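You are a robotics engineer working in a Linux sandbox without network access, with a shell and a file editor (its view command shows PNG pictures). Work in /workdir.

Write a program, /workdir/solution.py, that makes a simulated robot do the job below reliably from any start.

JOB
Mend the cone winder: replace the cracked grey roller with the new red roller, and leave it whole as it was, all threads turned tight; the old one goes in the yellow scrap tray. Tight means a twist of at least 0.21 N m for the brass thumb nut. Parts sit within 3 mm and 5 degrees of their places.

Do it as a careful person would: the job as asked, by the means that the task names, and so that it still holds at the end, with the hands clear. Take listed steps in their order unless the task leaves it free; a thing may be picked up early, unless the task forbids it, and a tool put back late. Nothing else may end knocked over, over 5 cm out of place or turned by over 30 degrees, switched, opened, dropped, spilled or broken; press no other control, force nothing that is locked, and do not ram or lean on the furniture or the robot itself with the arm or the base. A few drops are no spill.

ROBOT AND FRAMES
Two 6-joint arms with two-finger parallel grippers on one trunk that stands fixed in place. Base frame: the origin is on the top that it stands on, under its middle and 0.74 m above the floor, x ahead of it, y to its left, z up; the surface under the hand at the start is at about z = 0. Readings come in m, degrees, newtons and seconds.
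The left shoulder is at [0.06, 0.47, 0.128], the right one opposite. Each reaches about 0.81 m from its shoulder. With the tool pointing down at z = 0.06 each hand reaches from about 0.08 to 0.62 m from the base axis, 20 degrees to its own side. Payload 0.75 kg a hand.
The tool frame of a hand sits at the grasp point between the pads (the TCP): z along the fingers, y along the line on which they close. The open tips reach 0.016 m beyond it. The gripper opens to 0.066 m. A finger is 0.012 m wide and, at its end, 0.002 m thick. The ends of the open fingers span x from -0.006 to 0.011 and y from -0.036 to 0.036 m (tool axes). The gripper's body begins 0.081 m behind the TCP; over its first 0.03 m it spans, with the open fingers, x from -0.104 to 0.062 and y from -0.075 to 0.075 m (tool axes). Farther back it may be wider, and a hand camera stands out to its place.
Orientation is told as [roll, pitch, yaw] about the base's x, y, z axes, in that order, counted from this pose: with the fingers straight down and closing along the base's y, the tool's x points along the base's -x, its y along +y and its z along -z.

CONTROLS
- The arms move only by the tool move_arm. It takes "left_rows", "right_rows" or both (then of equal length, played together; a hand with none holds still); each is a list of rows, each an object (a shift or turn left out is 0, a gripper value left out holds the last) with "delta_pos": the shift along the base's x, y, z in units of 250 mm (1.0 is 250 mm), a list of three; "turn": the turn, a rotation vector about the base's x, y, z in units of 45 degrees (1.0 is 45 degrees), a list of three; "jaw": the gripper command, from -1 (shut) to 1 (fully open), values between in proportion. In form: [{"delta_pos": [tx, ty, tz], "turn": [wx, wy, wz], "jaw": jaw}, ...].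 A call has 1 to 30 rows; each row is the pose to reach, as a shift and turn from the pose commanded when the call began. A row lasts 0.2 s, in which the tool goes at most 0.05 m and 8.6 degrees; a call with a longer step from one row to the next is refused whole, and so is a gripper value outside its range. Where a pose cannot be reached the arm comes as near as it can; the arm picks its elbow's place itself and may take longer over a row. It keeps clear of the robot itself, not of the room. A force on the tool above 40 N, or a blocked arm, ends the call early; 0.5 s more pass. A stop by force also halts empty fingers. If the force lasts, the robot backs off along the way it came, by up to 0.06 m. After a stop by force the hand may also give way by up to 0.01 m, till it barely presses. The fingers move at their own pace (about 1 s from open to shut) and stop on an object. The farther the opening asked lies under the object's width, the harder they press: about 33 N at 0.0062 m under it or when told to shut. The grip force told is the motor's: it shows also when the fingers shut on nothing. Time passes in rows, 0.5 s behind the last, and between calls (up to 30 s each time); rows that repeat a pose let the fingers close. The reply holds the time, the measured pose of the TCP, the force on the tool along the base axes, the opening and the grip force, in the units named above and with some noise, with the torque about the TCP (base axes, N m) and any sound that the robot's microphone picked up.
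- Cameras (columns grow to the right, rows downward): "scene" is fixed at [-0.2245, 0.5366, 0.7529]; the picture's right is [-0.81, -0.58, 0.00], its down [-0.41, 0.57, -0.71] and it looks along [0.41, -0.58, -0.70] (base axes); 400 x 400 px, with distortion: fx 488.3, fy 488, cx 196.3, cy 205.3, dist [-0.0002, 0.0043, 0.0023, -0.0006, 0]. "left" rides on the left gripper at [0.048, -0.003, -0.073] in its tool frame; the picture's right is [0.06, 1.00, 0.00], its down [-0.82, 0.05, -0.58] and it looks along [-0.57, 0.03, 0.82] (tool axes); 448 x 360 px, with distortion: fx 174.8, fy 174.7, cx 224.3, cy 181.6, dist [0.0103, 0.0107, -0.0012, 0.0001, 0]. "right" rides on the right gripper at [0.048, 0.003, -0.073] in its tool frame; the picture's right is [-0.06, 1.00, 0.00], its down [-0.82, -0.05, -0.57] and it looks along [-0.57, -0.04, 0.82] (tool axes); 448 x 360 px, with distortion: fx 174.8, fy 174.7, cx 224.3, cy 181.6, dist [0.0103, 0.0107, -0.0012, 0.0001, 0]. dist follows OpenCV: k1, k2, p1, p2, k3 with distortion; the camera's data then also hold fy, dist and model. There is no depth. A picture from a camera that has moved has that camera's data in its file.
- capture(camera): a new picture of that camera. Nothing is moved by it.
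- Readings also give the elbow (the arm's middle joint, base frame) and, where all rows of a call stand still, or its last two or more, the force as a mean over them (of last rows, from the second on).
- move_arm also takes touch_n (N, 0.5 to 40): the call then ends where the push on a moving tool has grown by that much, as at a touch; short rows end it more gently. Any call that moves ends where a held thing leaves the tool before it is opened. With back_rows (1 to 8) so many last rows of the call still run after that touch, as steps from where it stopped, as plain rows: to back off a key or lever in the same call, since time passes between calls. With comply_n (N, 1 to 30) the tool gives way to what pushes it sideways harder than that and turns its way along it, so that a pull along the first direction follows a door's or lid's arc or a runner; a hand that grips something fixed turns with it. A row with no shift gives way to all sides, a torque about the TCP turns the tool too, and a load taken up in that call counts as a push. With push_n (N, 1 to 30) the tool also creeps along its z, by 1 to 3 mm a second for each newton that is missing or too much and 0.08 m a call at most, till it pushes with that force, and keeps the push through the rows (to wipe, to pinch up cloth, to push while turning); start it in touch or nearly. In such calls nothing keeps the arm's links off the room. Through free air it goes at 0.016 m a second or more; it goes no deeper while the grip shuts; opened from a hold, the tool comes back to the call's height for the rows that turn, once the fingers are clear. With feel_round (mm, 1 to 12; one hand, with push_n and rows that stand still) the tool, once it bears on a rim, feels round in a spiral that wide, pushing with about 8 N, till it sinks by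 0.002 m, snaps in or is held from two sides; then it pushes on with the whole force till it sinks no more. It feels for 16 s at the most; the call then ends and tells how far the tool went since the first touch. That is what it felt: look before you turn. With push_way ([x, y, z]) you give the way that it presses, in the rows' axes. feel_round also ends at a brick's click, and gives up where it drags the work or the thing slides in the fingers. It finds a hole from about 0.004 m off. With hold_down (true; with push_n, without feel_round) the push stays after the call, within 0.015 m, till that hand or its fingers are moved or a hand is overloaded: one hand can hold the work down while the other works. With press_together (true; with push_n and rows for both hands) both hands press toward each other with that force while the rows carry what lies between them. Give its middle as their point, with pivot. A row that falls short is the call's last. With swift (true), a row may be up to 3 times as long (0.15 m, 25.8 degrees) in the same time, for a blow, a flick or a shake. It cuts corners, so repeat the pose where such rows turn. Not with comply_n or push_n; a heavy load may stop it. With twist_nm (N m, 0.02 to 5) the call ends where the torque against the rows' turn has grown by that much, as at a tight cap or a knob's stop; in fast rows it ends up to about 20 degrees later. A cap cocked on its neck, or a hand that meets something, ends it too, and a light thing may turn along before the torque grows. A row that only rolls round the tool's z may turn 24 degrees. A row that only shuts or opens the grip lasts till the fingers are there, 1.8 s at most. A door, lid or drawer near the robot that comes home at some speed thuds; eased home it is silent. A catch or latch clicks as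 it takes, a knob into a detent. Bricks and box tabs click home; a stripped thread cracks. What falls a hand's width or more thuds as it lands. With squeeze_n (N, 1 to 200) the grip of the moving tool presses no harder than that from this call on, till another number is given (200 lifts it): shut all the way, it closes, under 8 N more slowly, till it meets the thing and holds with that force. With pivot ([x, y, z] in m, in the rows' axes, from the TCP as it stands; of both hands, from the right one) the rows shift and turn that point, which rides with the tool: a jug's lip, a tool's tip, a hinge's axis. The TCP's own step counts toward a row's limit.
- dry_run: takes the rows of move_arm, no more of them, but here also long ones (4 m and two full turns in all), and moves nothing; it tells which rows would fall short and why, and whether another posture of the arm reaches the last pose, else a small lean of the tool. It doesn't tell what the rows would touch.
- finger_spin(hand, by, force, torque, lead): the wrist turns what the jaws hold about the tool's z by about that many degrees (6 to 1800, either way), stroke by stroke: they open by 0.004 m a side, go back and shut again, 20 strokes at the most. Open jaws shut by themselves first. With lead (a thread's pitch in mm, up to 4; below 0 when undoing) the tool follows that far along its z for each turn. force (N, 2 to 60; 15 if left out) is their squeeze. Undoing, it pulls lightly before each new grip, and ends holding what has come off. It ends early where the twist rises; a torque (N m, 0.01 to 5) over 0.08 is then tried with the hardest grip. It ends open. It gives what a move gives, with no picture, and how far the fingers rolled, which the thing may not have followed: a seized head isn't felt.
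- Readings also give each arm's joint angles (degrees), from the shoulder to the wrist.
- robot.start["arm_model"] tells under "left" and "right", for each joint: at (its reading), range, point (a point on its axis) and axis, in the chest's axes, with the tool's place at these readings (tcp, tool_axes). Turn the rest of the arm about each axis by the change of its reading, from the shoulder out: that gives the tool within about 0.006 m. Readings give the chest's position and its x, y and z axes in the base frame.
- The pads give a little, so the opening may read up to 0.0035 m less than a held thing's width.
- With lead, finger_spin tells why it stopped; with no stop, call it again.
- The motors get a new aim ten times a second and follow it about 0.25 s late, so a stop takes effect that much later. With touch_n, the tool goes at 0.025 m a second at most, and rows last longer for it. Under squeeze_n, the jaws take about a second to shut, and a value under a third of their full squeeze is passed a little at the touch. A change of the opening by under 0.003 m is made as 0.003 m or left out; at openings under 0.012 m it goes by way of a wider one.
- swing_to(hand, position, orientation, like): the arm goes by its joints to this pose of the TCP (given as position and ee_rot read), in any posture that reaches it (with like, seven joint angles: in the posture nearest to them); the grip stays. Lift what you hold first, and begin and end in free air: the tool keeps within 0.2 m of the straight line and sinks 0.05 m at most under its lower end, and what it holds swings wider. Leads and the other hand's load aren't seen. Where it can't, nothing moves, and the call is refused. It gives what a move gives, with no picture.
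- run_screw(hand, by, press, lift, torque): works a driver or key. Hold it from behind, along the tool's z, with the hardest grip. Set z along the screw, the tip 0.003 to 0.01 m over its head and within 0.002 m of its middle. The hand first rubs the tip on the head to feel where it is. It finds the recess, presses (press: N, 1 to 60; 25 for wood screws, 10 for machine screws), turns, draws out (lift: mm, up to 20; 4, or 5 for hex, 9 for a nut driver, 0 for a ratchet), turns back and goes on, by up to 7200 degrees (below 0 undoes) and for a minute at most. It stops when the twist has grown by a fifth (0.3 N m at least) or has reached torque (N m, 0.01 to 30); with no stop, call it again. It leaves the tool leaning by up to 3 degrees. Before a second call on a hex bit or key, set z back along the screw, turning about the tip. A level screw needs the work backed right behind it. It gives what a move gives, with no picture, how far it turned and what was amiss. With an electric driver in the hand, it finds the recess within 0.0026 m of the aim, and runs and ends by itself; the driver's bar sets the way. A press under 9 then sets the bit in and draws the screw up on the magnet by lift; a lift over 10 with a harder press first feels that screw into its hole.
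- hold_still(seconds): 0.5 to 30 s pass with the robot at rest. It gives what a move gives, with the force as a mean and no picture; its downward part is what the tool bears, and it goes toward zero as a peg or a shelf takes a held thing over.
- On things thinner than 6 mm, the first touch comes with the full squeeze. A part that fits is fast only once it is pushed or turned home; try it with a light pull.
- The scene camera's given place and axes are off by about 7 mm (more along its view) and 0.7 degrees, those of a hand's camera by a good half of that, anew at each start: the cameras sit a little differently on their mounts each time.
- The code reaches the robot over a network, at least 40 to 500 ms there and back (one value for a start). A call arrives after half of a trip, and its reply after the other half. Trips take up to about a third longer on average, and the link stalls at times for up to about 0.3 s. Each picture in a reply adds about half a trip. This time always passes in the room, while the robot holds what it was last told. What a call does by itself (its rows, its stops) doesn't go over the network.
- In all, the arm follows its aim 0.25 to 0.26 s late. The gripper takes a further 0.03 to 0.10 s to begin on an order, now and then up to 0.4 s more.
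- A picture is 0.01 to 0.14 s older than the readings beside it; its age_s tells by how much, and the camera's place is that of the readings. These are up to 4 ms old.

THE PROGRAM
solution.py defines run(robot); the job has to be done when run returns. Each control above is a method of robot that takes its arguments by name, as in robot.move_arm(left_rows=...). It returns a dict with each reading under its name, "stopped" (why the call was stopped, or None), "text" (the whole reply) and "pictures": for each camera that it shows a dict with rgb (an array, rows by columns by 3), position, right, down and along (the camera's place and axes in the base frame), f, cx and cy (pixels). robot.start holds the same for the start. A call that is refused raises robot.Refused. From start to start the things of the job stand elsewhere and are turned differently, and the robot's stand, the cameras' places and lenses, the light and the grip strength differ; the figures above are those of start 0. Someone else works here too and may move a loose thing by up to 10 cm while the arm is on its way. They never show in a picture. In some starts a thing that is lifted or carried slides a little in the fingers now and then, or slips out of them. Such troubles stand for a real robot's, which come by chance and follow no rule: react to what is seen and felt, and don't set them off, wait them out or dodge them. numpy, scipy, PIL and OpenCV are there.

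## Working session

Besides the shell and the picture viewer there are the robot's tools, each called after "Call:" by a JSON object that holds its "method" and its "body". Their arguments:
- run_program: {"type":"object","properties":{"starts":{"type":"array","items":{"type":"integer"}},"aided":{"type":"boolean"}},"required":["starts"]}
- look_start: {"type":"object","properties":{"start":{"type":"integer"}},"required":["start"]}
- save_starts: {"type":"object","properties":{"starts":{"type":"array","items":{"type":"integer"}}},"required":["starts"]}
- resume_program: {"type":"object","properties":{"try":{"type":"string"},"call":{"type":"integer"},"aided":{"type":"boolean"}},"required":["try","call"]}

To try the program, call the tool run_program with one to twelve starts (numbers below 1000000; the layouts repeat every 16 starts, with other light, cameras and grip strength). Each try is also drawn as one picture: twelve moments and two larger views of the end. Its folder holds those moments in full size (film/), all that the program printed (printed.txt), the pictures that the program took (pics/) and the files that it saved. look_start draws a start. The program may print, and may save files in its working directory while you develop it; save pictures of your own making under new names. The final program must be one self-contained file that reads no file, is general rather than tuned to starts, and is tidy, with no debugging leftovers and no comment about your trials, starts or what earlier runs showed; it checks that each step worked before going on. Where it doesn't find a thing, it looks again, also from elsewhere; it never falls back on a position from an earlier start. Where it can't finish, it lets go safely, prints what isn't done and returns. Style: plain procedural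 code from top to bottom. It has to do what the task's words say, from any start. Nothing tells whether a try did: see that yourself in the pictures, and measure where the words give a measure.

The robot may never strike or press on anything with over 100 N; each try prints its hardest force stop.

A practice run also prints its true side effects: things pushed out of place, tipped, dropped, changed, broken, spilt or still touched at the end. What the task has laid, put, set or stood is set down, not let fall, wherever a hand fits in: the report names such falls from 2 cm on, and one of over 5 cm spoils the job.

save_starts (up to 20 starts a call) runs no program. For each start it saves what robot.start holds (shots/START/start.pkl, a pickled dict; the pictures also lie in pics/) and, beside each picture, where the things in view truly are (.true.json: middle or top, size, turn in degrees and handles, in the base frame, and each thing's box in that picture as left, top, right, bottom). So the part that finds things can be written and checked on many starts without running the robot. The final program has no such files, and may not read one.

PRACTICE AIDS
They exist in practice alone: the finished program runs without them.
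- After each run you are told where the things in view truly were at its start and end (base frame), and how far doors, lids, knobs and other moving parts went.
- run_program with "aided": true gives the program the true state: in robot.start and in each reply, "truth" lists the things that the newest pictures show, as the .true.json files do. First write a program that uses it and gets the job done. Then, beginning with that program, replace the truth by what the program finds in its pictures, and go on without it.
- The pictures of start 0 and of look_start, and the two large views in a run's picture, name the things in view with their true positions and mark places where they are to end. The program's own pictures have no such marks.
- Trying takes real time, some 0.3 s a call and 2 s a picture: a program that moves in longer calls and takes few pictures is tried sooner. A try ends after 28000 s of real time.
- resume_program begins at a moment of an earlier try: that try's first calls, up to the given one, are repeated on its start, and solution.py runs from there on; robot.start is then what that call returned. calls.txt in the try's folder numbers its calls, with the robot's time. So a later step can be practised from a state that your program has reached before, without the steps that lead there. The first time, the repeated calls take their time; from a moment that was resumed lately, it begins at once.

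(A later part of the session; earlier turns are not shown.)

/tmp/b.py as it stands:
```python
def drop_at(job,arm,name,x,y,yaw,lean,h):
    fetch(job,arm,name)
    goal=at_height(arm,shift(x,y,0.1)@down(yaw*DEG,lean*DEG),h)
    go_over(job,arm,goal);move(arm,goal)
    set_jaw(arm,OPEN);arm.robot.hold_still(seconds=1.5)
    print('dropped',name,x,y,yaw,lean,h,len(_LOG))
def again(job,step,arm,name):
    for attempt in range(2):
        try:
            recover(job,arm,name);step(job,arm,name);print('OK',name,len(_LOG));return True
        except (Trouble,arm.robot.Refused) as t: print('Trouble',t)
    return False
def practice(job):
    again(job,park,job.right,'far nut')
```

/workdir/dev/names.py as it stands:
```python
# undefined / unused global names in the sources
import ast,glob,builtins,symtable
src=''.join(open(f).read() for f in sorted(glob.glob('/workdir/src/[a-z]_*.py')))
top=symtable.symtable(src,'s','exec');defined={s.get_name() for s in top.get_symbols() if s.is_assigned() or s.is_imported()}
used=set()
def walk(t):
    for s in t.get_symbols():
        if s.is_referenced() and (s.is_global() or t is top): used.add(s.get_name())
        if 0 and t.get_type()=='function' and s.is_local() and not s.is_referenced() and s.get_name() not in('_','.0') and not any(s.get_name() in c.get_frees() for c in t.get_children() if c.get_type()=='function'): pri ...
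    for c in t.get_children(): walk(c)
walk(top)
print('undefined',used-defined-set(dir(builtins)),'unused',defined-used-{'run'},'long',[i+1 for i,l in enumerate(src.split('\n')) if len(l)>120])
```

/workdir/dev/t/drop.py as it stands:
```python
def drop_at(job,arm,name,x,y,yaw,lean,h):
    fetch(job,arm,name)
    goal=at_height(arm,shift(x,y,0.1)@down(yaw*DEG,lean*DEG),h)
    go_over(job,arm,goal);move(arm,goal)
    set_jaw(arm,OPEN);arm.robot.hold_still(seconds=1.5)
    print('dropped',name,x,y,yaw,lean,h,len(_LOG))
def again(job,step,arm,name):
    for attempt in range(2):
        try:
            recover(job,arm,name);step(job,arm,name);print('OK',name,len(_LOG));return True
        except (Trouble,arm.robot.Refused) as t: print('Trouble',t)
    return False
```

```bash
cd /workdir && cat src/a_geom.py src/b_arm.py
```

```text
"""Mend the cone winder: swap the cracked grey roller for the new red one."""
from itertools import islice, product
from types import SimpleNamespace

import cv2
import numpy as np
from scipy import ndimage
from scipy.spatial.transform import Rotation

MM = 1e-3
DEG = np.pi / 180


# ---------------------------------------------------------------- poses

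def frame(rot=None, pos=(0, 0, 0)):
    pose = np.eye(4)
    if rot is not None:
        pose[:3, :3] = rot
    pose[:3, 3] = pos
    return pose


def turn(vector):
    return cv2.Rodrigues(np.array(vector, float))[0]


def shift(x, y, z):
    return frame(pos=(x, y, z))


def twist(six):
    return frame(turn(six[3:]), six[:3])


def flat(x, y, yaw=0.0, z=0.0):
    """The pose of a thing that stands upright."""
    return frame(turn([0, 0, yaw]), (x, y, z))


def down(yaw, lean=0.0):
    """The pose of a tool that points down, its tips leaning away from its camera."""
    return frame(turn([0, 0, yaw]) @ turn([0, -lean, 0]) @ np.diag([-1.0, 1.0, -1.0]))


def inverse(pose):
    return frame(pose[:3, :3].T, -pose[:3, :3].T @ pose[:3, 3])


def apply(pose, points):
    return np.asarray(points) @ pose[:3, :3].T + pose[:3, 3]


def gap(a, b):
    """The shift and the turn from pose a to pose b, in their common axes."""
    return np.r_[b[:3, 3] - a[:3, 3], Rotation.from_matrix(b[:3, :3] @ a[:3, :3].T).as_rotvec()]


def moved(pose, six):
    return frame(turn(six[3:]) @ pose[:3, :3], pose[:3, 3] + six[:3])


def raised(pose, height):
    return shift(0, 0, height) @ pose


def yaw_of(pose):
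    return np.arctan2(-pose[0, 1], pose[1, 1])


def wrap(angle, period=2 * np.pi):
    return (angle + period / 2) % period - period / 2


def squared_up(axes):
    u, _, vt = np.linalg.svd(np.array(axes, float).T)
    return u @ vt


def solve(residuals, start, sigma, mean=None, soft=None, rounds=4):
    """Robust Gauss-Newton with a Gaussian prior; gives the values and their information matrix."""
    x = np.array(start, float)
    sigma = np.asarray(sigma, float)
    mean = np.zeros(len(x)) if mean is None else mean
    for _ in range(rounds):
        r = residuals(x)
        jac = np.array([(residuals(x + 1e-6 * e) - r) / 1e-6 for e in np.eye(len(x))]).T
        step = np.zeros(len(x))
        for _ in range(3):
            weight = np.ones(len(r)) if soft is None else 1 / (1 + ((r + jac @ step) / soft) ** 2)
            info = jac.T @ (jac * weight[:, None])
            step = -np.linalg.solve(info + np.diag(sigma ** -2), jac.T @ (weight * r) + (x - mean) / sigma ** 2)
        x += step
    return x, info


# ---------------------------------------------------------------- arms

JOINTS = [0, 1, 3, 4, 5, 6]                                     # the third reading is no joint
RUB = np.array([0.27, 0.7, 2.1, 0.08, 0.37, 0.05])              # each joint's friction, in N m
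LOAD_RUB = np.array([0, 0.29, 0, 0, 0, 0])                      # and how much more per N m of weight
TRAIL = np.array([0.5, 0.39, 0.145, 0.8, 0.33, 3.0]) * DEG      # how far it trails its command per N m of that
SAG = np.array([0, 0.14, 0.07, 0, 0, 0]) * DEG                  # per N m of weight, seen by the motors
LEAST = np.array([0, 0.5, 0.2, 0, 0, 0]) * DEG                  # the heavy joints make no smaller steps
WIGGLE = np.array([0.6, 0, 0, 0, 0.8, 2.0]) * DEG               # enough to shift a held part within its play
FELT = [1, 2, 4]                                                # the joints whose friction shows in the readings
OPEN = 0.066

# An arm's calibration: camera mount (6), joint zeros (6), unread flex per N m (6).
CAL_MEAN = np.r_[np.zeros(12), np.array([0, 0.05, 0.05, 0.3, 0.3, 0]) * DEG]
CAL_SIGMA = np.r_[[4 * MM] * 3, [0.4 * DEG] * 3, [2.5 * DEG] * 6,
                  np.array([0.001, 0.04, 0.04, 0.4, 0.4, 0.001]) * DEG]


def read_pose(reply, name):
    rot = Rotation.from_euler("xyz", reply[name + "_ee_rot"], degrees=True).as_matrix()
    return frame(rot, reply[name + "_position"]) @ down(0)


def camera_pose(picture):
    return frame(squared_up([picture["right"], picture["down"], picture["along"]]), picture["position"])


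def make_arm(robot, name):
    start = robot.start
    model = start["arm_model"][name]
    chest = frame(squared_up(start["chest axes"]), start["chest position"])
    axes = np.array(model["axis"])[JOINTS] @ chest[:3, :3].T
    arm = SimpleNamespace(
        robot=robot, name=name, zero=np.array(model["at"])[JOINTS] * DEG,
        axes=axes / np.linalg.norm(axes, axis=1)[:, None], points=apply(chest, np.array(model["point"])[JOINTS]),
        home=chest @ frame(squared_up(model["tool_axes"]), model["tcp"]),
        mount=inverse(read_pose(start, name)) @ camera_pose(start["pictures"][name]),
        cal=CAL_MEAN.copy(), play=np.zeros(6), jaw=1.0, held=None, grip=None, tied=False, winder=None, keep_out=[])
    take_reply(arm, start)
    arm.aim = aim_for(arm, arm.q, arm.play)
    return arm


def forward(arm, q):
    """The tool's pose, the Jacobian and the joints' places at these joint angles."""
    pose, axes, points = np.eye(4), [], []
    for axis, point, angle in zip(arm.axes, arm.points, q - arm.zero):
        axes.append(pose[:3, :3] @ axis)
        points.append(apply(pose, point))
        rot = turn(axis * angle)
        pose = pose @ frame(rot, point - rot @ point)
    pose = pose @ arm.home
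    axes, points = np.array(axes), np.array(points)
    return pose, np.vstack([np.cross(axes, pose[:3, 3] - points).T, axes.T]), points


def backward(arm, pose, q):
    """Joint angles near q that reach the pose, or come as near as they can."""
    for _ in range(25):
        now, jac, _ = forward(arm, q)
        miss = gap(now, pose)
        if np.abs(miss).max() < 2e-5:
            break
        step = np.linalg.solve(jac.T @ jac + 1e-6 * np.eye(6), jac.T @ miss)
        q = q + step * min(1, 0.3 / np.abs(step).max())
    return q


def weight_torque(arm, q):
    pose, jac, points = forward(arm, q)
    masses = [(2, 0.8, (points[1] + points[2]) / 2), (4, 0.9, (points[2] + points[4]) / 2),
              (6, 0.9, apply(pose, [0, 0, -0.12]))]
    torque = np.zeros(6)
    for count, mass, centre in masses:
        lever = np.cross(centre - points[:count], [0, 0, -9.81 * mass])
        torque[:count] += (jac[3:, :count].T * lever).sum(1)
    return torque


def bend(cal, torque):
    """How far the true joint angles lie from the motors' readings."""
    return cal[6:12] + cal[12:18] * torque


def true_pose(arm, q):
    return forward(arm, q + bend(arm.cal, weight_torque(arm, q)))[0]


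def true_mount(arm, cal):
    return moved(arm.mount, cal[:6])


def take_reply(arm, reply):
    name = arm.name
    arm.reply = reply
    arm.q = backward(arm, read_pose(reply, name), np.array(reply[name + "_joint angles"])[JOINTS] * DEG)
    arm.pose = true_pose(arm, arm.q)
    arm.width = reply[name + "_gripper_width"]
    _, jac, points = forward(arm, arm.q)
    levers = np.cross(jac[3:].T, points[4] - points)
    arm.effort = (0.1 * weight_torque(arm, arm.q) - levers @ reply[name + "_contact_force"]
                  - jac[3:].T @ reply[name + "_ft_torque"])


def friction(arm, q):
    return RUB + LOAD_RUB * np.abs(weight_torque(arm, q))


def support(arm):
    """The upward force on the tool that the friction of shoulder and elbow doesn't explain."""
    rub = friction(arm, arm.q)
    forces = -(arm.effort - np.clip(arm.effort, -rub, rub))[1:3] / forward(arm, arm.q)[1][2, 1:3]
    return forces[np.abs(forces).argmax()]


def aim_for(arm, q, play):
    return q + play - SAG * weight_torque(arm, q)


def joints_for(arm, pose, q):
    """The readings near q at which the tool truly has this pose."""
    offset = bend(arm.cal, weight_torque(arm, q))
    return backward(arm, pose, q + offset) - offset


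def rows_for(arm, aims):
    origin = forward(arm, arm.aim)[0]
    steps = [gap(origin, forward(arm, aim)[0]) for aim in aims]
    return {arm.name + "_rows": [{"delta_pos": list(step[:3] / 0.25), "turn": list(step[3:] / (45 * DEG)),
                                  "jaw": arm.jaw} for step in steps]}


def reaches(arm, *poses):
    """Whether the arm gets through these poses with its elbow bent and without meeting the robot itself."""
    path = np.array([joints_for(arm, pose, arm.q) for pose in poses])
    return path[:, 2].min() > 45 * DEG and "short" not in arm.robot.dry_run(**rows_for(arm, path))["text"]


def send(arm, path, plays, **options):
    """Runs a path of joint angles, each commanded that far ahead of its joint as plays tell."""
    offset = arm.aim - aim_for(arm, arm.q, arm.play)
    aims = [aim_for(arm, q, play) + offset for q, play in zip(path, plays)]
    take_reply(arm, arm.robot.move_arm(**rows_for(arm, aims), **options))
    stopped = bool(arm.reply["stopped"])
    arm.aim, arm.play = aims[-1], path[-1] + plays[-1] - arm.q
    if stopped:
        arm.play = SAG * weight_torque(arm, arm.q)
        arm.aim = arm.q
    if not arm.tied:
        band = TRAIL * friction(arm, arm.q)
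        arm.play = np.clip(arm.play, -band, band)
        arm.play[FELT] = np.clip(TRAIL * arm.effort, -2 * band, 2 * band)[FELT]
        arm.aim = arm.aim + (1 if stopped else 0.2) * (aim_for(arm, arm.q, arm.play) - arm.aim)
    return not stopped


def follow(arm, poses, **options):
    """Runs through these true poses, leading each joint by its friction."""
    path, plays = [], []
    q, play = arm.q, arm.play
    for pose in poses:
        ahead = joints_for(arm, pose, q)
        band = TRAIL * friction(arm, ahead)
        play = np.clip(play + 12 * (ahead - q), -band, band)
        q = ahead
        path.append(q)
        plays.append(play)
    return send(arm, path, plays, **options)


def travel(arm, goals, pace):
    """Goes through these poses, starting and ending each call gently; pace is the longest row."""
    poses = [arm.pose, *goals]
    ways = np.array([gap(a, b) for a, b in zip(poses, goals)])
    ends = np.r_[0, np.linalg.norm(ways.reshape(-1, 2, 3) / [[pace], [6 * DEG]], axis=2).max(1).cumsum()]
    calls = int(ends[-1] / 18) + 1
    t = np.linspace(0, 1, int(1.5 * ends[-1] / calls) + 5)[1:]
    for call in range(calls):
        marks = np.interp((call + t * t * (3 - 2 * t)) * ends[-1] / calls, ends, range(len(ends)))
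        legs = np.minimum(marks.astype(int), len(ways) - 1)
        if not follow(arm, [moved(poses[k], ways[k] * (mark - k)) for k, mark in zip(legs, marks)]):
            return False
    return True


def miss_at(pose, goal, point):
    """The shift and turn left from pose to goal, at a point that rides with the tool."""
    return gap(pose @ shift(*point), goal @ shift(*point))


def step_to(arm, q, pace=2 * MM, **options):
    """A short move by the joints; one that isn't to move is left slack."""
    step, band = q - arm.q, TRAIL * friction(arm, q)
    band[1:3] += np.clip(np.sign(step) * arm.play - band, 0, [0, 1.6 * DEG, 0.6 * DEG, 0, 0, 0])[1:3]
    play = np.clip(10 * step, -band, band)
    way = gap(forward(arm, arm.q + arm.play)[0], forward(arm, q + play)[0])
    count = int(np.clip(max(np.linalg.norm(way[:3]) / pace, np.linalg.norm(way[3:]) / (7.5 * DEG)) + 1, 2, 28))
    parts = np.r_[1:count + 1, count, count] / count
    return send(arm, [arm.q + step * u for u in parts],
                [arm.play + (play - arm.play) * min(1, 2 * u) for u in parts], **options)


def nudge(arm, goal, point=(0, 0, 0), rise=None, **options):
    """Brings the point over its goal and rises by so much, if it can be without the heavy joints."""
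    goal = raised(goal, 0 if rise is None else rise - miss_at(arm.pose, goal, point)[2])
    for resting in ([], [1], [1, 2])[2 if rise == 0 else 0:]:
        q, free = arm.q.copy(), np.setdiff1d(range(6), resting)
        weight = 1 / np.array([0.1 * MM, 0.1 * MM, 0.1 * MM if 2 in free else 1, 0.4 * DEG, 0.4 * DEG, 0.1 * DEG])
        for _ in range(4):
            pose, jac = true_pose(arm, q), forward(arm, q)[1]
            jac[:3] += np.cross(jac[3:].T, pose[:3, :3] @ point).T
            miss = miss_at(pose, goal, point)
            q[free] += np.linalg.lstsq(jac[:, free] * weight[:, None], miss * weight, rcond=None)[0]
        heaviest = len(resting) + 1
        if abs(q - arm.q)[heaviest] >= LEAST[heaviest] or abs(rise or 0) > 5 * MM:
            break
    return step_to(arm, q, **options)


def settle(arm, goal, point=(0, 0, 0), within=0.4 * MM, height=1.5 * MM, tries=8):
    """Brings the point that rides with the tool onto its place at a nearby goal; False if something is in the way."""
    for left in range(tries, 0, -1):
        miss = miss_at(arm.pose, goal, point)
        coarse = (abs(miss[2]) > height or np.hypot(*miss[3:5]) > 1 * DEG) and left > 2
        if not coarse and np.hypot(*miss[:2]) < within and abs(miss[5]) < 0.6 * DEG:
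            break
        if not nudge(arm, goal, point, None if coarse else 0):
            return False
    return np.linalg.norm(miss_at(arm.pose, goal, point)[:3]) < height + 3 * MM


def slide(arm, goal, point=(0, 0, 0), stride=8 * MM, force=4):
    """Goes straight up or down to the goal, keeping the point on its upright line; False if it is held back."""
    way = np.sign(miss_at(arm.pose, goal, point)[2])
    for _ in range(int(3 * abs(miss_at(arm.pose, goal, point)[2]) / stride) + 5):
        left = way * miss_at(arm.pose, goal, point)[2]
        if left < 1.2 * MM:
            return True
        if not nudge(arm, goal, point, way * left / np.ceil(left / stride)) or -way * support(arm) > force:
            return False
    return way * miss_at(arm.pose, goal, point)[2] < 3 * MM


def dip(arm, depth):
    """Lowers the tool a little by the shoulder alone, which keeps it best on its line."""
    q = arm.q.copy()
    q[1] -= depth / forward(arm, q)[1][2, 1]
    return step_to(arm, q)


def wiggle(arm):
    """Keeps pressing as it does, and rubs the tool to and fro by the light joints, each at its own rate."""
    phases = np.linspace(0, 2 * np.pi, 29)[1:, None] * [1, 0, 0, 0, 4, 3]
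    return send(arm, arm.q + np.sin(phases) * WIGGLE, [arm.play] * len(phases))


def set_jaw(arm, width, **options):
    arm.jaw = float(np.clip(2 * width / OPEN - 1, -1, 1))
    take_reply(arm, arm.robot.move_arm(**{arm.name + "_rows": [{"jaw": arm.jaw}]}, **options))


def capture(arm):
    """A picture from the hand's camera, with the arm's state at that moment."""
    picture = arm.robot.capture(camera=arm.name)["pictures"][arm.name]
    q = backward(arm, camera_pose(picture) @ inverse(arm.mount), arm.q)
    view = SimpleNamespace(picture=picture, image=picture["rgb"].astype(np.float32), q=q,
                           torque=weight_torque(arm, q), width=arm.width)
    aim_view(arm, view)
    return view


def aim_view(arm, view):
    view.tool = forward(arm, view.q + bend(arm.cal, view.torque))[0]
    view.camera = view.tool @ true_mount(arm, arm.cal)
```

```bash
cd /workdir && cat src/c_see.py src/e_cal.py; cat mk.sh; cat dev/hooks.py
```

```text
# ---------------------------------------------------------------- outlines in pictures

TABLE_HUE = (-0.165, 0.18)
GLARE = 235  # the brightness from which edges fade


def project(view, camera, points):
    pic = view.picture
    local = (np.asarray(points) - camera[:3, 3]) @ camera[:3, :3]
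    depth = np.maximum(local[..., 2], MM)
    x, y = np.clip(local[..., 0] / depth, -3, 3), np.clip(local[..., 1] / depth, -3, 3)
    k1, k2, p1, p2, k3 = pic["dist"]
    r = x * x + y * y
    gain = 1 + r * (k1 + r * (k2 + r * k3))
    return np.stack([pic["cx"] + pic["f"] * (x * gain + 2 * p1 * x * y + p2 * (r + 2 * x * x)),
                     pic["cy"] + pic["fy"] * (y * gain + p1 * (r + 2 * y * y) + 2 * p2 * x * y)], -1)


def sample(image, pixels, outside=None):
    pixels = pixels.astype(np.float32)
    border = cv2.BORDER_REPLICATE if outside is None else cv2.BORDER_CONSTANT
    return cv2.remap(image, pixels[..., 0], pixels[..., 1], cv2.INTER_LINEAR, borderMode=border,
                     borderValue=outside or 0)


def profiles(view, pixels, normals, steps):
    """The colours along each normal, averaged a little along the edge."""
    along = normals[:, ::-1] * [1, -1]
    line = steps[None, :, None] * normals[:, None]
    return sum(sample(view.image, (pixels + side * along)[:, None] + line) for side in (-1, 0, 1)) / 3


def find_edges(view, pixels, normals, tone, reach):
    """How far along each outward normal the tone ends, and how sharply."""
    steps = np.arange(-reach - 3, reach + 3.01, 0.5)
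    light = np.log(profiles(view, pixels, normals, steps) + 12)
    slope = 2 * ndimage.gaussian_filter1d(light, 1.6, axis=1, order=1, mode="nearest")
    if tone == ANY:
        slope = np.linalg.norm(slope - 0.6 * slope.mean(2, keepdims=True), axis=2)
    else:
        slope = -slope @ np.array(tone)
    best = np.argmax(slope * np.exp(-0.5 * (steps / (1.2 * reach)) ** 2) * (np.abs(steps) <= reach), axis=1)
    offset, strength = steps[best], slope[np.arange(len(best)), best]
    for _ in range(2):
        colours = profiles(view, pixels + offset[:, None] * normals, normals, np.arange(-2.5, 2.51, 0.5)) ** 2.2
        outer = colours[:, -2:].mean(1)
        contrast = colours[:, :2].mean(1) - outer
        cover = ((colours[:, 2:-2] - outer[:, None]) * contrast[:, None]).sum((1, 2))
        offset = offset + np.clip(0.5 * cover / ((contrast ** 2).sum(1) + 1e-6) - 1.75, -0.6, 0.6)
    return offset, strength


def corners_of(*bodies):
    return np.vstack([ring for body in bodies for ring in (body.low, body.high)])


def footprint(corners):
    """The outermost of these corners as seen from above, counter-clockwise."""
    return cv2.convexHull(np.float32(corners[:, :2]))[:, 0].astype(float)


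def segments(body, eye):
    """The pairs of corners that make up a convex body's edges from this eye.

    Kinds: its outline at the top, bottom and sides; the ridge round the end that faces the eye, or all of that end.
    """
    low, high = body.low, body.high
    n = len(low)
    i = np.arange(n)
    j = (i + 1) % n
    up = high.mean(0) - low.mean(0)
    side = (np.cross(low[j] - low, high - low) * (eye - low)).sum(1) > 0
    top, bottom = up @ (eye - high[0]) > 0, up @ (eye - low[0]) < 0
    end = np.c_[i, j] + (0 if bottom else n)
    kinds = {"t": np.c_[i + n, j + n][side != top], "b": np.c_[i, j][side != bottom],
             "s": np.c_[j, j + n][side != side[j]], "r": end[side & (top | bottom)], "e": end}
    return np.vstack([kinds[kind] for kind in body.edges])


def outline(view, camera, body):
    """Evenly spread points of the body's outline, their pixels and outward normals."""
    corners = corners_of(body)
    seen = project(view, camera, corners)
    pairs = segments(body, camera[:3, 3])
    lengths = np.clip(np.linalg.norm(seen[pairs[:, 1]] - seen[pairs[:, 0]], axis=1), 1e-6, 500)
    ends = np.r_[0, np.cumsum(lengths)]
    marks = np.arange(1.25, ends[-1], 2.5)
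    k = np.searchsorted(ends, marks) - 1
    a, b = corners[pairs[k, 0]], corners[pairs[k, 1]]
    points = a + (b - a) * ((marks - ends[k]) / lengths[k])[:, None]
    pixels, normals = edge_normals(view, camera, points, b - a)
    inward = ((pixels - project(view, camera, corners.mean(0))) * normals).sum(1) < 0
    normals[inward] *= -1
    return points, pixels, normals


def edge_normals(view, camera, points, tangents):
    pixels = project(view, camera, points)
    normals = (project(view, camera, points + 1e-4 * tangents) - pixels)[:, ::-1] * [-1, 1]
    return pixels, normals / (np.linalg.norm(normals, axis=1)[:, None] + 1e-12)


def cover(mask, view, camera, corners, margin=2):
    hull = cv2.convexHull(np.round(project(view, camera, corners)).astype(np.int32))
    cv2.fillConvexPoly(mask, hull, 1)
    if margin:
        cv2.polylines(mask, [hull], True, 1, 2 * margin + 1)


def hidden(view, things=(), margin=2):
    """The pixels that the fingers, the picture's rim and these (bodies, pose) pairs hide."""
    mask = np.ones(view.image.shape[:2], np.uint8)
    mask[3:-3, 3:-3] = 0
    if view.tool is not None:
        for corners in finger_hulls(view.width):
            cover(mask, view, view.camera, apply(view.tool, corners), margin)
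    for bodies, pose in things:
        for body in bodies:
            cover(mask, view, view.camera, apply(pose, corners_of(body)), margin)
    return mask


def hues_of(view):
    """Each pixel's hue, the logarithms of red over green and of green over blue, less the cast seen on the table."""
    light = cv2.GaussianBlur(view.image, (0, 0), 0.6)
    hues = -np.diff(np.log(light + 10))
    green = (hues[..., 1] - hues[..., 0] > 0.2) & (hues < [0.15, 0.6]).all(2) & (light[..., 1] > 50)
    cast = np.median(np.r_[hues[green], [TABLE_HUE]], axis=0) - TABLE_HUE
    return hues - cast * np.interp(light.mean(2, keepdims=True), [225, 250], [1, 0])


def of_hue(view, hue):
    """The pixels that have this hue, or one that glare has paled."""
    hues, hue = hues_of(view), np.array(hue)
    depth = np.clip(hues @ hue / (hue @ hue), np.interp(view.image.max(2), [130, 240], [0.8, 0.3]), 1.1)
    return np.linalg.norm(hues - depth[..., None] * hue, axis=2) < 0.15 + 0.1 * depth * np.hypot(*hue)


def silhouette(view):
    """The view with all that isn't green table made plain light, which hides glints and shadows."""
    light = np.interp(np.linalg.norm(hues_of(view) - TABLE_HUE, axis=2), [0.13, 0.27], [100, 200])
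    light = cv2.GaussianBlur(cv2.morphologyEx(np.float32(light), cv2.MORPH_CLOSE, np.ones((3, 3))), (0, 0), 0.7)
    return SimpleNamespace(**{**vars(view), "image": np.dstack([light] * 3)})


def filled_share(view, bodies, pose, mask, pixels):
    """How much of what shows of the bodies is made up of these pixels."""
    inside = np.zeros_like(mask)
    for body in bodies:
        cover(inside, view, view.camera, apply(pose, corners_of(body)), 0)
    inside = inside > mask
    return (inside & pixels).sum() / max(inside.sum(), 1)


def is_free(mask, pixels):
    index = np.clip(np.round(pixels).astype(int), 0, [mask.shape[1] - 1, mask.shape[0] - 1])
    return mask[index[..., 1], index[..., 0]] == 0


def match_edges(view, bodies, pose, mask, reach):
    """Pairs the visible outlines of the bodies, listed front to back, with edges of the picture."""
    camera = inverse(pose) @ view.camera
    mask = mask.copy()
    found = [np.zeros((0, 8))]
    for body in bodies:
        if body.tone is not None and reach <= body.reach:
            points, pixels, normals = outline(view, camera, body)
            free = is_free(mask, pixels)
            if free.any():
                points, pixels, normals = points[free], pixels[free], normals[free]
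                offset, strength = find_edges(view, pixels, normals, body.tone, reach)
                sharp = strength > 0.025
                washed_out = ~sharp & (sample(view.image, pixels[None])[0].mean(1) > GLARE)
                found.append(np.c_[points, pixels + offset[:, None] * normals, normals, sharp][~washed_out])
        if body.hides:
            cover(mask, view, camera, corners_of(body))
    found = np.vstack(found)
    return found[found[:, 7] > 0, :7], len(found)


def edge_misses(view, camera, found):
    return ((project(view, camera, found[:, :3]) - found[:, 3:5]) * found[:, 5:7]).sum(1)


def fit(view, bodies, guess, sigma, mask, reaches, pivot=0.0):
    """Fits a thing's pose to the picture; sigma tells how far it may shift and turn about a point up its own axis."""
    def pose_at(y):
        return guess @ shift(0, 0, pivot) @ twist(y) @ shift(0, 0, -pivot)

    x, info, good, count = np.zeros(6), np.zeros((6, 6)), 0, 0
    for reach in reaches:
        found, count = match_edges(view, bodies, pose_at(x), mask, reach)
        if len(found) < 8:
            return SimpleNamespace(pose=guess, info=np.zeros((6, 6)), share=0.0, count=0)
        noise = max(1.0, reach / 2)

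        def misses(y):
            return edge_misses(view, inverse(pose_at(y)) @ view.camera, found) / noise

        x, info = solve(misses, x, sigma, soft=0.45, rounds=2)
        good = int((np.abs(misses(x)) * noise < 0.7).sum())
    return SimpleNamespace(pose=pose_at(x), info=info, share=good / count, count=good)


def plane_pixels(view, xs, ys, height):
    return project(view, view.camera, np.stack(np.meshgrid(xs, ys, [height], indexing="ij"), -1)[:, :, 0])


def edge_map(view, mask, xs, ys, height, tone):
    """The directions of the edges on a level plane: signed for a tone, else as doubled angles."""
    pixels = plane_pixels(view, xs, ys, height)
    light = cv2.GaussianBlur(np.log(sample(view.image, pixels) + 12), (0, 0), 1.2)
    dx, dy = np.gradient(light, axis=(0, 1))
    if tone == ANY:
        dx, dy = [d - 0.6 * d.mean(2, keepdims=True) for d in (dx, dy)]
        edges = ((dx + 1j * dy) ** 2).sum(2) / ((dx ** 2 + dy ** 2).sum(2) + 0.025 ** 2)
    else:
        edges = -(dx + 1j * dy) @ np.array(tone)
        edges /= np.hypot(np.abs(edges), 0.03)
    return edges * is_free(mask, pixels)


def level_rings(body):
    """The level rings that stand for a body in a search."""
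    if np.ptp(body.high[:, 2]) > MM:
        ring = footprint(corners_of(body))
        return [np.c_[ring, np.full(len(ring), corners_of(body)[:, 2].mean())]]
    return [body.high, body.low] if body.high[0, 2] - body.low[0, 2] > 0.03 else [body.high]


def ring_marks(ring, cell):
    """Evenly spread points of a level ring and its outward normals, as complex numbers."""
    corners = np.r_[ring, ring[:1]] @ [1, 1j, 0]
    ends = np.r_[0, np.cumsum(np.abs(np.diff(corners)))]
    marks = np.arange(cell / 2, ends[-1], cell)
    sides = np.diff(corners)[np.searchsorted(ends, marks) - 1]
    return np.interp(marks, ends, corners), -1j * sides / np.abs(sides)


def search(view, bodies, mask, centre, radius, yaws, cell, count):
    """The upright poses within radius of centre that match the picture's edges best."""
    outlined = [b for b in bodies if b.tone is not None and b.reach > 5]
    half = int(np.hypot(*corners_of(*outlined)[:, :2].T).max() / cell) + 2
    steps = np.arange(-half - int(radius / cell), half + int(radius / cell) + 1) * cell
    xs, ys = centre[0] + steps, centre[1] + steps
    scores = np.zeros((len(yaws), len(steps) - 2 * half, len(steps) - 2 * half))
    for body in outlined:
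        for ring in level_rings(body):
            edges = edge_map(view, mask, xs, ys, centre[2] + ring[0, 2], body.tone)
            points, normals = ring_marks(ring, cell)
            for score, spin in zip(scores, np.exp(1j * np.array(yaws))):
                pattern = np.zeros((2 * half + 1, 2 * half + 1), complex)
                index = np.round(points * spin / cell) + half * (1 + 1j)
                np.add.at(pattern, (index.real.astype(int), index.imag.astype(int)),
                          (normals * spin) ** (2 if body.tone == ANY else 1))
                for part in (np.real, np.imag):
                    score += cv2.matchTemplate(np.float32(part(edges)), np.float32(part(pattern)), cv2.TM_CCORR)
    poses = []
    for _ in range(count):
        k, i, j = np.unravel_index(scores.argmax(), scores.shape)
        poses.append(flat(xs[i + half], ys[j + half], yaws[k], centre[2]))
        scores[:, max(i - 5, 0):i + 6, max(j - 5, 0):j + 6] = -np.inf
    return poses


# ---------------------------------------------------------------- calibration

def fit_fingers(arm, views):
    """Finds where the camera sits on the hand from the fingers' edges; gives that and its information."""
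    steps = np.arange(-13, 13.1, 1.0) * MM
    grid = np.stack(np.meshgrid(steps, steps, steps), -1).reshape(-1, 3)
    score = -0.02 * (grid ** 2).sum(1) / (8 * MM) ** 2
    for view in views:
        points, tangents = finger_edges(view.width)
        normals = edge_normals(view, arm.mount, points, tangents)[1]
        light = cv2.GaussianBlur(np.log(view.image.mean(2) + 20), (0, 0), 1.2)
        pixels = project(view, arm.mount, points[None] - grid[:, None])
        slope = sum(sample(cv2.Sobel(light, -1, 1 - k, k), pixels) * normals[:, k] for k in (0, 1))
        score += np.clip(slope / 0.4, -0.3, 1).mean(1) / len(views)
    x = np.r_[grid[score.argmax()], 0, 0, 0]
    for reach in (3, 2, 2):
        founds = []
        for view in views:
            points, tangents = finger_edges(view.width)
            pixels, normals = edge_normals(view, moved(arm.mount, x), points, tangents)
            offset, strength = find_edges(view, pixels, normals, DARK, reach)
            keep = (strength > 0.06) & (np.abs(pixels - [224, 180]) < [218, 174]).all(1)
            founds.append(np.c_[points, pixels + offset[:, None] * normals, normals][keep])

        def misses(y):
            each = [edge_misses(v, moved(arm.mount, y), found) for v, found in zip(views, founds)]
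            return np.concatenate(each) / np.sqrt(len(views))

        x, info = solve(misses, x, CAL_SIGMA[:6], soft=0.4 / np.sqrt(len(views)), rounds=2)
    return x, info


def calibrate(arm, views, fits, fingers):
    """Solves for the arm's calibration from sightings of the winder; gives the winder's pose and each misfit."""
    slack = np.diag(np.r_[[0.4 * MM] * 3, [0.12 * DEG] * 3] ** 2)
    sights = []
    for view, found in zip(views, fits):
        seen = inverse(view.camera) @ found.pose
        spread = np.linalg.inv(found.info + np.eye(6)) + slack
        sights.append((view, seen, np.linalg.cholesky(np.linalg.inv(spread)).T))
    mount, mount_info = fingers
    mount_root = np.linalg.cholesky(np.linalg.inv(
        np.linalg.inv(mount_info + np.eye(6)) + np.diag(np.r_[[0.5 * MM] * 3, [0.2 * DEG] * 3] ** 2))).T

    def misses(x):
        out = [mount_root @ (x[:6] - mount)]
        for view, seen, root in sights:
            camera = forward(arm, view.q + bend(x, view.torque))[0] @ true_mount(arm, x)
            out.append(root @ gap(np.eye(4), inverse(flat(*x[18:])) @ camera @ seen))
        return np.concatenate(out)

    rough = [*fits[-1].pose[:2, 3], yaw_of(fits[-1].pose)]
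    x = np.r_[mount, arm.cal[6:], rough]
    sigma, mean = np.r_[CAL_SIGMA, 1, 1, 1], np.r_[CAL_MEAN, rough]
    x = solve(misses, x, sigma, mean, rounds=2)[0]
    x = solve(misses, x, sigma, mean, soft=3, rounds=2)[0]
    arm.cal = x[:18]
    arm.pose = true_pose(arm, arm.q)
    return flat(*x[18:]), np.linalg.norm(misses(x).reshape(-1, 6), axis=1)


#!/bin/bash
cat src/[a-z]_*.py "$@" dev/hooks.py > solution.py && python3 -m py_compile solution.py


# ======== development hooks (not part of the final program)
import pickle as _pickle, time as _time, traceback as _tb, copy as _copy
_LOG=[];_FITS=[];_STATES=[];_J={};_DEPTH=[0]
class _Proxy:
    def __init__(s,r): s._r=r;s.start=r.start;s.Refused=r.Refused
    def __getattr__(s,n):
        f=getattr(s._r,n)
        def g(**k):
            try: r=f(**k)
            except s._r.Refused as e:
                print('REFUSED',n,e);_LOG.append((n,k,e.args));raise
            _LOG.append((n,k,r))
            extra=[l for l in r['text'].split('\n') if l and not l.startswith(('clock','left_','right_','chest','taken','stops so far')) and 'joints allow' not in l and 'stops so far' not in l]
            if (r.get('stopped') or extra) and n!='dry_run': _say('!! %s t=%s stopped=%s %s'%(n,r.get('clock'),r.get('stopped'),' | '.join(extra)[:300]))
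            return r
        return g
np.set_printoptions(precision=2,suppress=True,linewidth=200)
_OUT=[]
def _say(s):
    line='%4d %s%s'%(len(_LOG),' '*_DEPTH[0],s);_OUT.append(line)
    if s.startswith(('XX','!!')) and 'torque grew' not in s and not ('out of reach' in s and sum('out of reach' in o for o in _OUT)>3): print(line[:150])
def fmt(e): return '[%s | %s]'%(' '.join('%.1f'%v for v in e[:3]*1e3),' '.join('%.1f'%v for v in e[3:]/DEG))
_fit=fit
def fit(view,bodies,guess,sigma,mask,*a,**k):
    f=_fit(view,bodies,guess,sigma,mask,*a,**k)
    n=[i+1 for i,l in enumerate(_LOG) if l[0]=='capture' and any(p is view.picture for p in l[2]['pictures'].values())]
    found,_=match_edges(view,bodies,f.pose,mask,2);cam=inverse(f.pose)@view.camera
    _FITS.append(dict(call=n[0] if n else 0,uv=project(view,cam,found[:,:3]),miss=edge_misses(view,cam,found),share=f.share,count=f.count,pose=f.pose,guess=guess,camera=view.camera,tool=view.tool,width=view.width,nb=len(bodies),fitted=dict(_J['job'].fitted) if _J else None,sigma=sigma))
    return f
def _last(): F=_FITS[-1];return 'f%d %.2f/%d'%(len(_FITS)-1,F['share'],F['count'])
def _arm(a):
    r=a.reply;n=a.name
    return 'w %.1f F %s b %.1f Tz %.2f'%(a.width*1e3,np.round(r[n+'_contact_force']).astype(int),support(a),r[n+'_ft_torque'][2])
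def _freeze(job):
    d={k:v for k,v in vars(job).items() if k not in('left','right')}
    for n in('left','right'): d[n]={k:v for k,v in vars(getattr(job,n)).items() if k not in('robot',)}
    return _copy.deepcopy(d)
def _wrap(name,after=None,head=False):
    if name not in globals(): return
    f=globals()[name]
    def g(*a,**k):
        if a and hasattr(a[0],'fitted'): _J['job']=a[0]
        if head:
            _say('%s %s'%(name,[x for x in a if isinstance(x,str)] or ''));_DEPTH[0]+=1
            if _J: _STATES.append((len(_LOG),name,_freeze(_J['job'])))
        try: r=f(*a,**k)
        except Trouble as t:
            if not hasattr(t,'told'): t.told=1;_say('XX %s: %s'%(name,t))
            raise
        finally:
            if head: _DEPTH[0]-=1
        if after:
            s=after(r,*a,**k)
            if s: _say(s)
        return r
    g.__name__=name;globals()[name]=g
def _look(r,job,arm,*a,**k):
    s='look %s W %s'%(_last(),fmt(np.r_[arm.winder[:3,3],Rotation.from_matrix(arm.winder[:3,:3]).as_euler('xyz')]))
    if arm.held:
        F=_FITS[-2];s+=' held %.2f/%d grip %s seat %s'%(F['share'],F['count'],fmt(gap(np.eye(4),inverse(grip_on(arm.held))@arm.grip)),fmt(gap(np.eye(4),inverse(arm.winder@PARTS[arm.held].seat)@arm.pose@arm.grip)))
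    return s
for _n in 'push_clear choose_spots screw_on lay_for_righting close_in give_up take_off unscrew set_down take_from_table put_on run_down pass_tip draw_off locate retire tighten recover park scrap refit prepare'.split(): _wrap(_n,head=True)
_wrap('look',_look)
_wrap('slide',lambda r,arm,goal,point=(0,0,0),*a,**k:'slide %s %s %s'%(r,fmt(miss_at(arm.pose,goal,point)),_arm(arm)))
_wrap('settle',lambda r,arm,goal,point=(0,0,0),*a,**k:'settle %s %s'%(r,fmt(miss_at(arm.pose,goal,point))) if not r or len(a)<3 else None)
_wrap('survey',lambda r,job,arm:'survey %s %s mount %s zeros %s shares %s'%(r,arm.name,fmt(arm.cal[:6]),arm.cal[6:12]/DEG,[round(F['share'],2) for F in _FITS[-8:]]))
_wrap('seat_offset',lambda r,job,arm,name,*a:'seat %s %s %s'%(name,_last(),r is not None and fmt(r)))
def _loose(r,job,arm,view,name,near,radius,*a):
    idx=[k for k,F in enumerate(_FITS) if F['call']==_FITS[-1]['call']]
    def tag(p):
        k=[k for k in idx if _FITS[k]['pose'] is p];return 'f%d %.2f/%d'%(k[0],_FITS[k[0]]['share'],_FITS[k[0]]['count']) if k else ''
    top=sorted(idx,key=lambda k:-_FITS[k]['share']*min(_FITS[k]['count'],30))[:2]
    return 'loose %s %s'%('; '.join('%s %s %d %s'%(k,(p[:3,3]*1e3).round().astype(int),round(yaw_of(p)/DEG),tag(p)) for k,p in r[:2]),'' if r else 'none, best '+str(['%s %s'%(tag(_FITS[k]['pose']),(_FITS[k]['pose'][:3,3]*1e3).round().astype(int)) for k in top]))
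_wrap('see_loose',_loose)
_wrap('reach_for',lambda r,*a:'no reach' if r is None else 'reach yaw %.0f tilt %.0f'%(yaw_of(r)/DEG,np.arccos(min(1,-r[2,2]))/DEG) if abs(abs(yaw_of(r))-90*DEG)>5*DEG or r[2,2]>-0.99 else None)
_wrap('go_over',lambda r,job,arm,goal:'carried at %.0f'%(1e3*lowest(arm,arm.pose)) if arm.held else None)
_wrap('choose_spots',lambda r,job,arm:'spots %s'%{k:v[:2,3] for k,v in job.spots.items()})
_wrap('check_place',lambda r,job,arm,name:'stands %s %s'%(_last(),fmt(gap(_FITS[-1]['guess'],_FITS[-1]['pose']))))
_wrap('dip',lambda r,arm,depth:'dip %.1f -> %s %s'%(depth*1e3,fmt(gap(np.eye(4),over_seat(arm))),_arm(arm)))
_wrap('nudge',lambda r,arm,goal,point=None,rise=None,**k:'step Tz %.2f w %.1f %s'%(arm.reply[arm.name+'_ft_torque'][2],arm.width*1e3,fmt(gap(np.eye(4),over_seat(arm)))) if arm.held and _STATES and _STATES[-1][1]=='tighten' else None)
def _roll(r,arm,by,**k):
    name=arm.held;rel=inverse(arm.winder@PARTS[name].seat)@arm.pose@grip_on(name)
    if abs(by)<10*DEG: return 'step Tz %.2f w %.1f'%(arm.reply[arm.name+'_ft_torque'][2],arm.width*1e3)
    return 'roll %s %s %s'%(r,fmt(gap(np.eye(4),rel)),_arm(arm))
_wrap('roll',_roll)
STEPS=[(t,globals().get(s.__name__,s),a,b) for t,s,a,b in STEPS]
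def _thaw(d,robot):
    job=SimpleNamespace(**{'tray':[],'unsure':set(),'centres':{'core':np.zeros(2)},**d})
    for n in('left','right'): setattr(job,n,SimpleNamespace(robot=robot,**{'keep_out':CORNER,**d[n]}))
    _J['job']=job
    return job
_SENDS=[];_send=send
def send(arm,path,plays,**k):
    q0,p0=arm.q,arm.play.copy();r=_send(arm,path,plays,**k)
    _SENDS.append((len(_LOG),arm.name,q0,path[-1],p0,plays[-1],arm.q,arm.effort,arm.tied,arm.width,support(arm),arm.pose));return r
_run=run
def run(robot):
    t=_time.process_time()
    try: _run(_Proxy(robot))
    except Exception as e: print('EXC',repr(e),[(f.name,f.lineno) for f in _tb.extract_tb(e.__traceback__) if f.name!='g'])
    finally:
        open('trace.txt','w').write('\n'.join(_OUT)+'\n')
        _pickle.dump((_J.get('start',robot.start),_LOG,_FITS,_STATES,_freeze(_J['job']) if _J else None,_SENDS),open('log.pkl','wb'));print('cpu',round(_time.process_time()-t,1),'calls',len(_LOG),'pics',sum(l[0]=='capture' for l in _LOG))
_wrap('see_grip',lambda r,job,arm,view:'grip %s %s %s'%(r,_last(),fmt(gap(np.eye(4),inverse(grip_on(arm.held))@arm.grip))) if not r or _FITS[-1]['sigma'] is not IN_HAND or _STATES[-1][1] in('close_in',) else None)
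_wrap('lies_in',lambda r,*a:'in tray %s'%r)
_wrap('push_clear',lambda r,job,arm,name,kind,pose:'pushed %s from %s to %s tool yaw %.0f axis %s'%(r,(pose[:3,3]*1e3).round(),(job.places[name][1][:3,3]*1e3).round(),yaw_of(arm.pose)/DEG,arm.pose[:2,2]))
_wrap('find_keep_out',lambda r,*a:'keep out %s'%('CORNER' if r is CORNER else (r[0].low[1:3,:2]*1e3).round().tolist()))
_wrap('wiggle',lambda r,arm:'wiggle -> %s %s'%(fmt(gap(np.eye(4),over_seat(arm))),_arm(arm)))
```

```bash
cd /workdir && ./mk.sh && python3 dev/names.py; cat dev/t/res.sh; cat dev/t/faults2.py
```

```text
undefined set() unused set() long []
#!/bin/bash
# res.sh RUN IDX step side name
cat /workdir/dev/t/drop.py > /tmp/b.py
cat >> /tmp/b.py <<X
def practice(job):
    again(job,$3,job.$4,'$5')
X
python3 /workdir/dev/resume.py $1 $2 /tmp/b.py


# test aid: lets go of a carried part at a random moment, while moving
_send0=send;_rows0=rows_for;_F={'rng':None,'n':{},'open':None}
_P={'core':0.07,'far nut':0.08,'near nut':0.08,'bar':0.07,'grey roller':0.08,'red roller':0.12}
def rows_for(arm,aims):
    r=_rows0(arm,aims)
    if _F['open'] is not None:
        for row in r[arm.name+'_rows'][_F['open']:]: row['jaw']=float(min(1,2*(arm.width+0.008)/OPEN-1))
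    return r
def send(arm,path,plays,**k):
    if _F['rng'] is None: _F['rng']=np.random.default_rng(int(abs(arm.robot.start['pictures']['scene']['position'][0])*1e7)+len(_LOG))
    rng=_F['rng'];name=arm.held
    if name in _P and not arm.tied and holds(arm) and _F['n'].get(name,0)<1 and arm.pose[1,3]>-0.42:
        length=np.linalg.norm(gap(arm.pose,true_pose(arm,path[-1]))[:3])
        if rng.random()<_P[name]*(0.12+length/0.04):
            _F['n'][name]=1;m=int(rng.integers(0,max(1,len(path)-2)))
            _F['open']=m
            try: _send0(arm,path[:m+5],plays[:m+5],**k)
            finally: _F['open']=None
            _say('!! DROP %s at %s'%(name,((arm.pose@arm.grip)[:3,3]*1e3).round()))
            set_jaw(arm,arm.width+0.006);set_jaw(arm,0)
            return False
    return _send0(arm,path,plays,**k)
```

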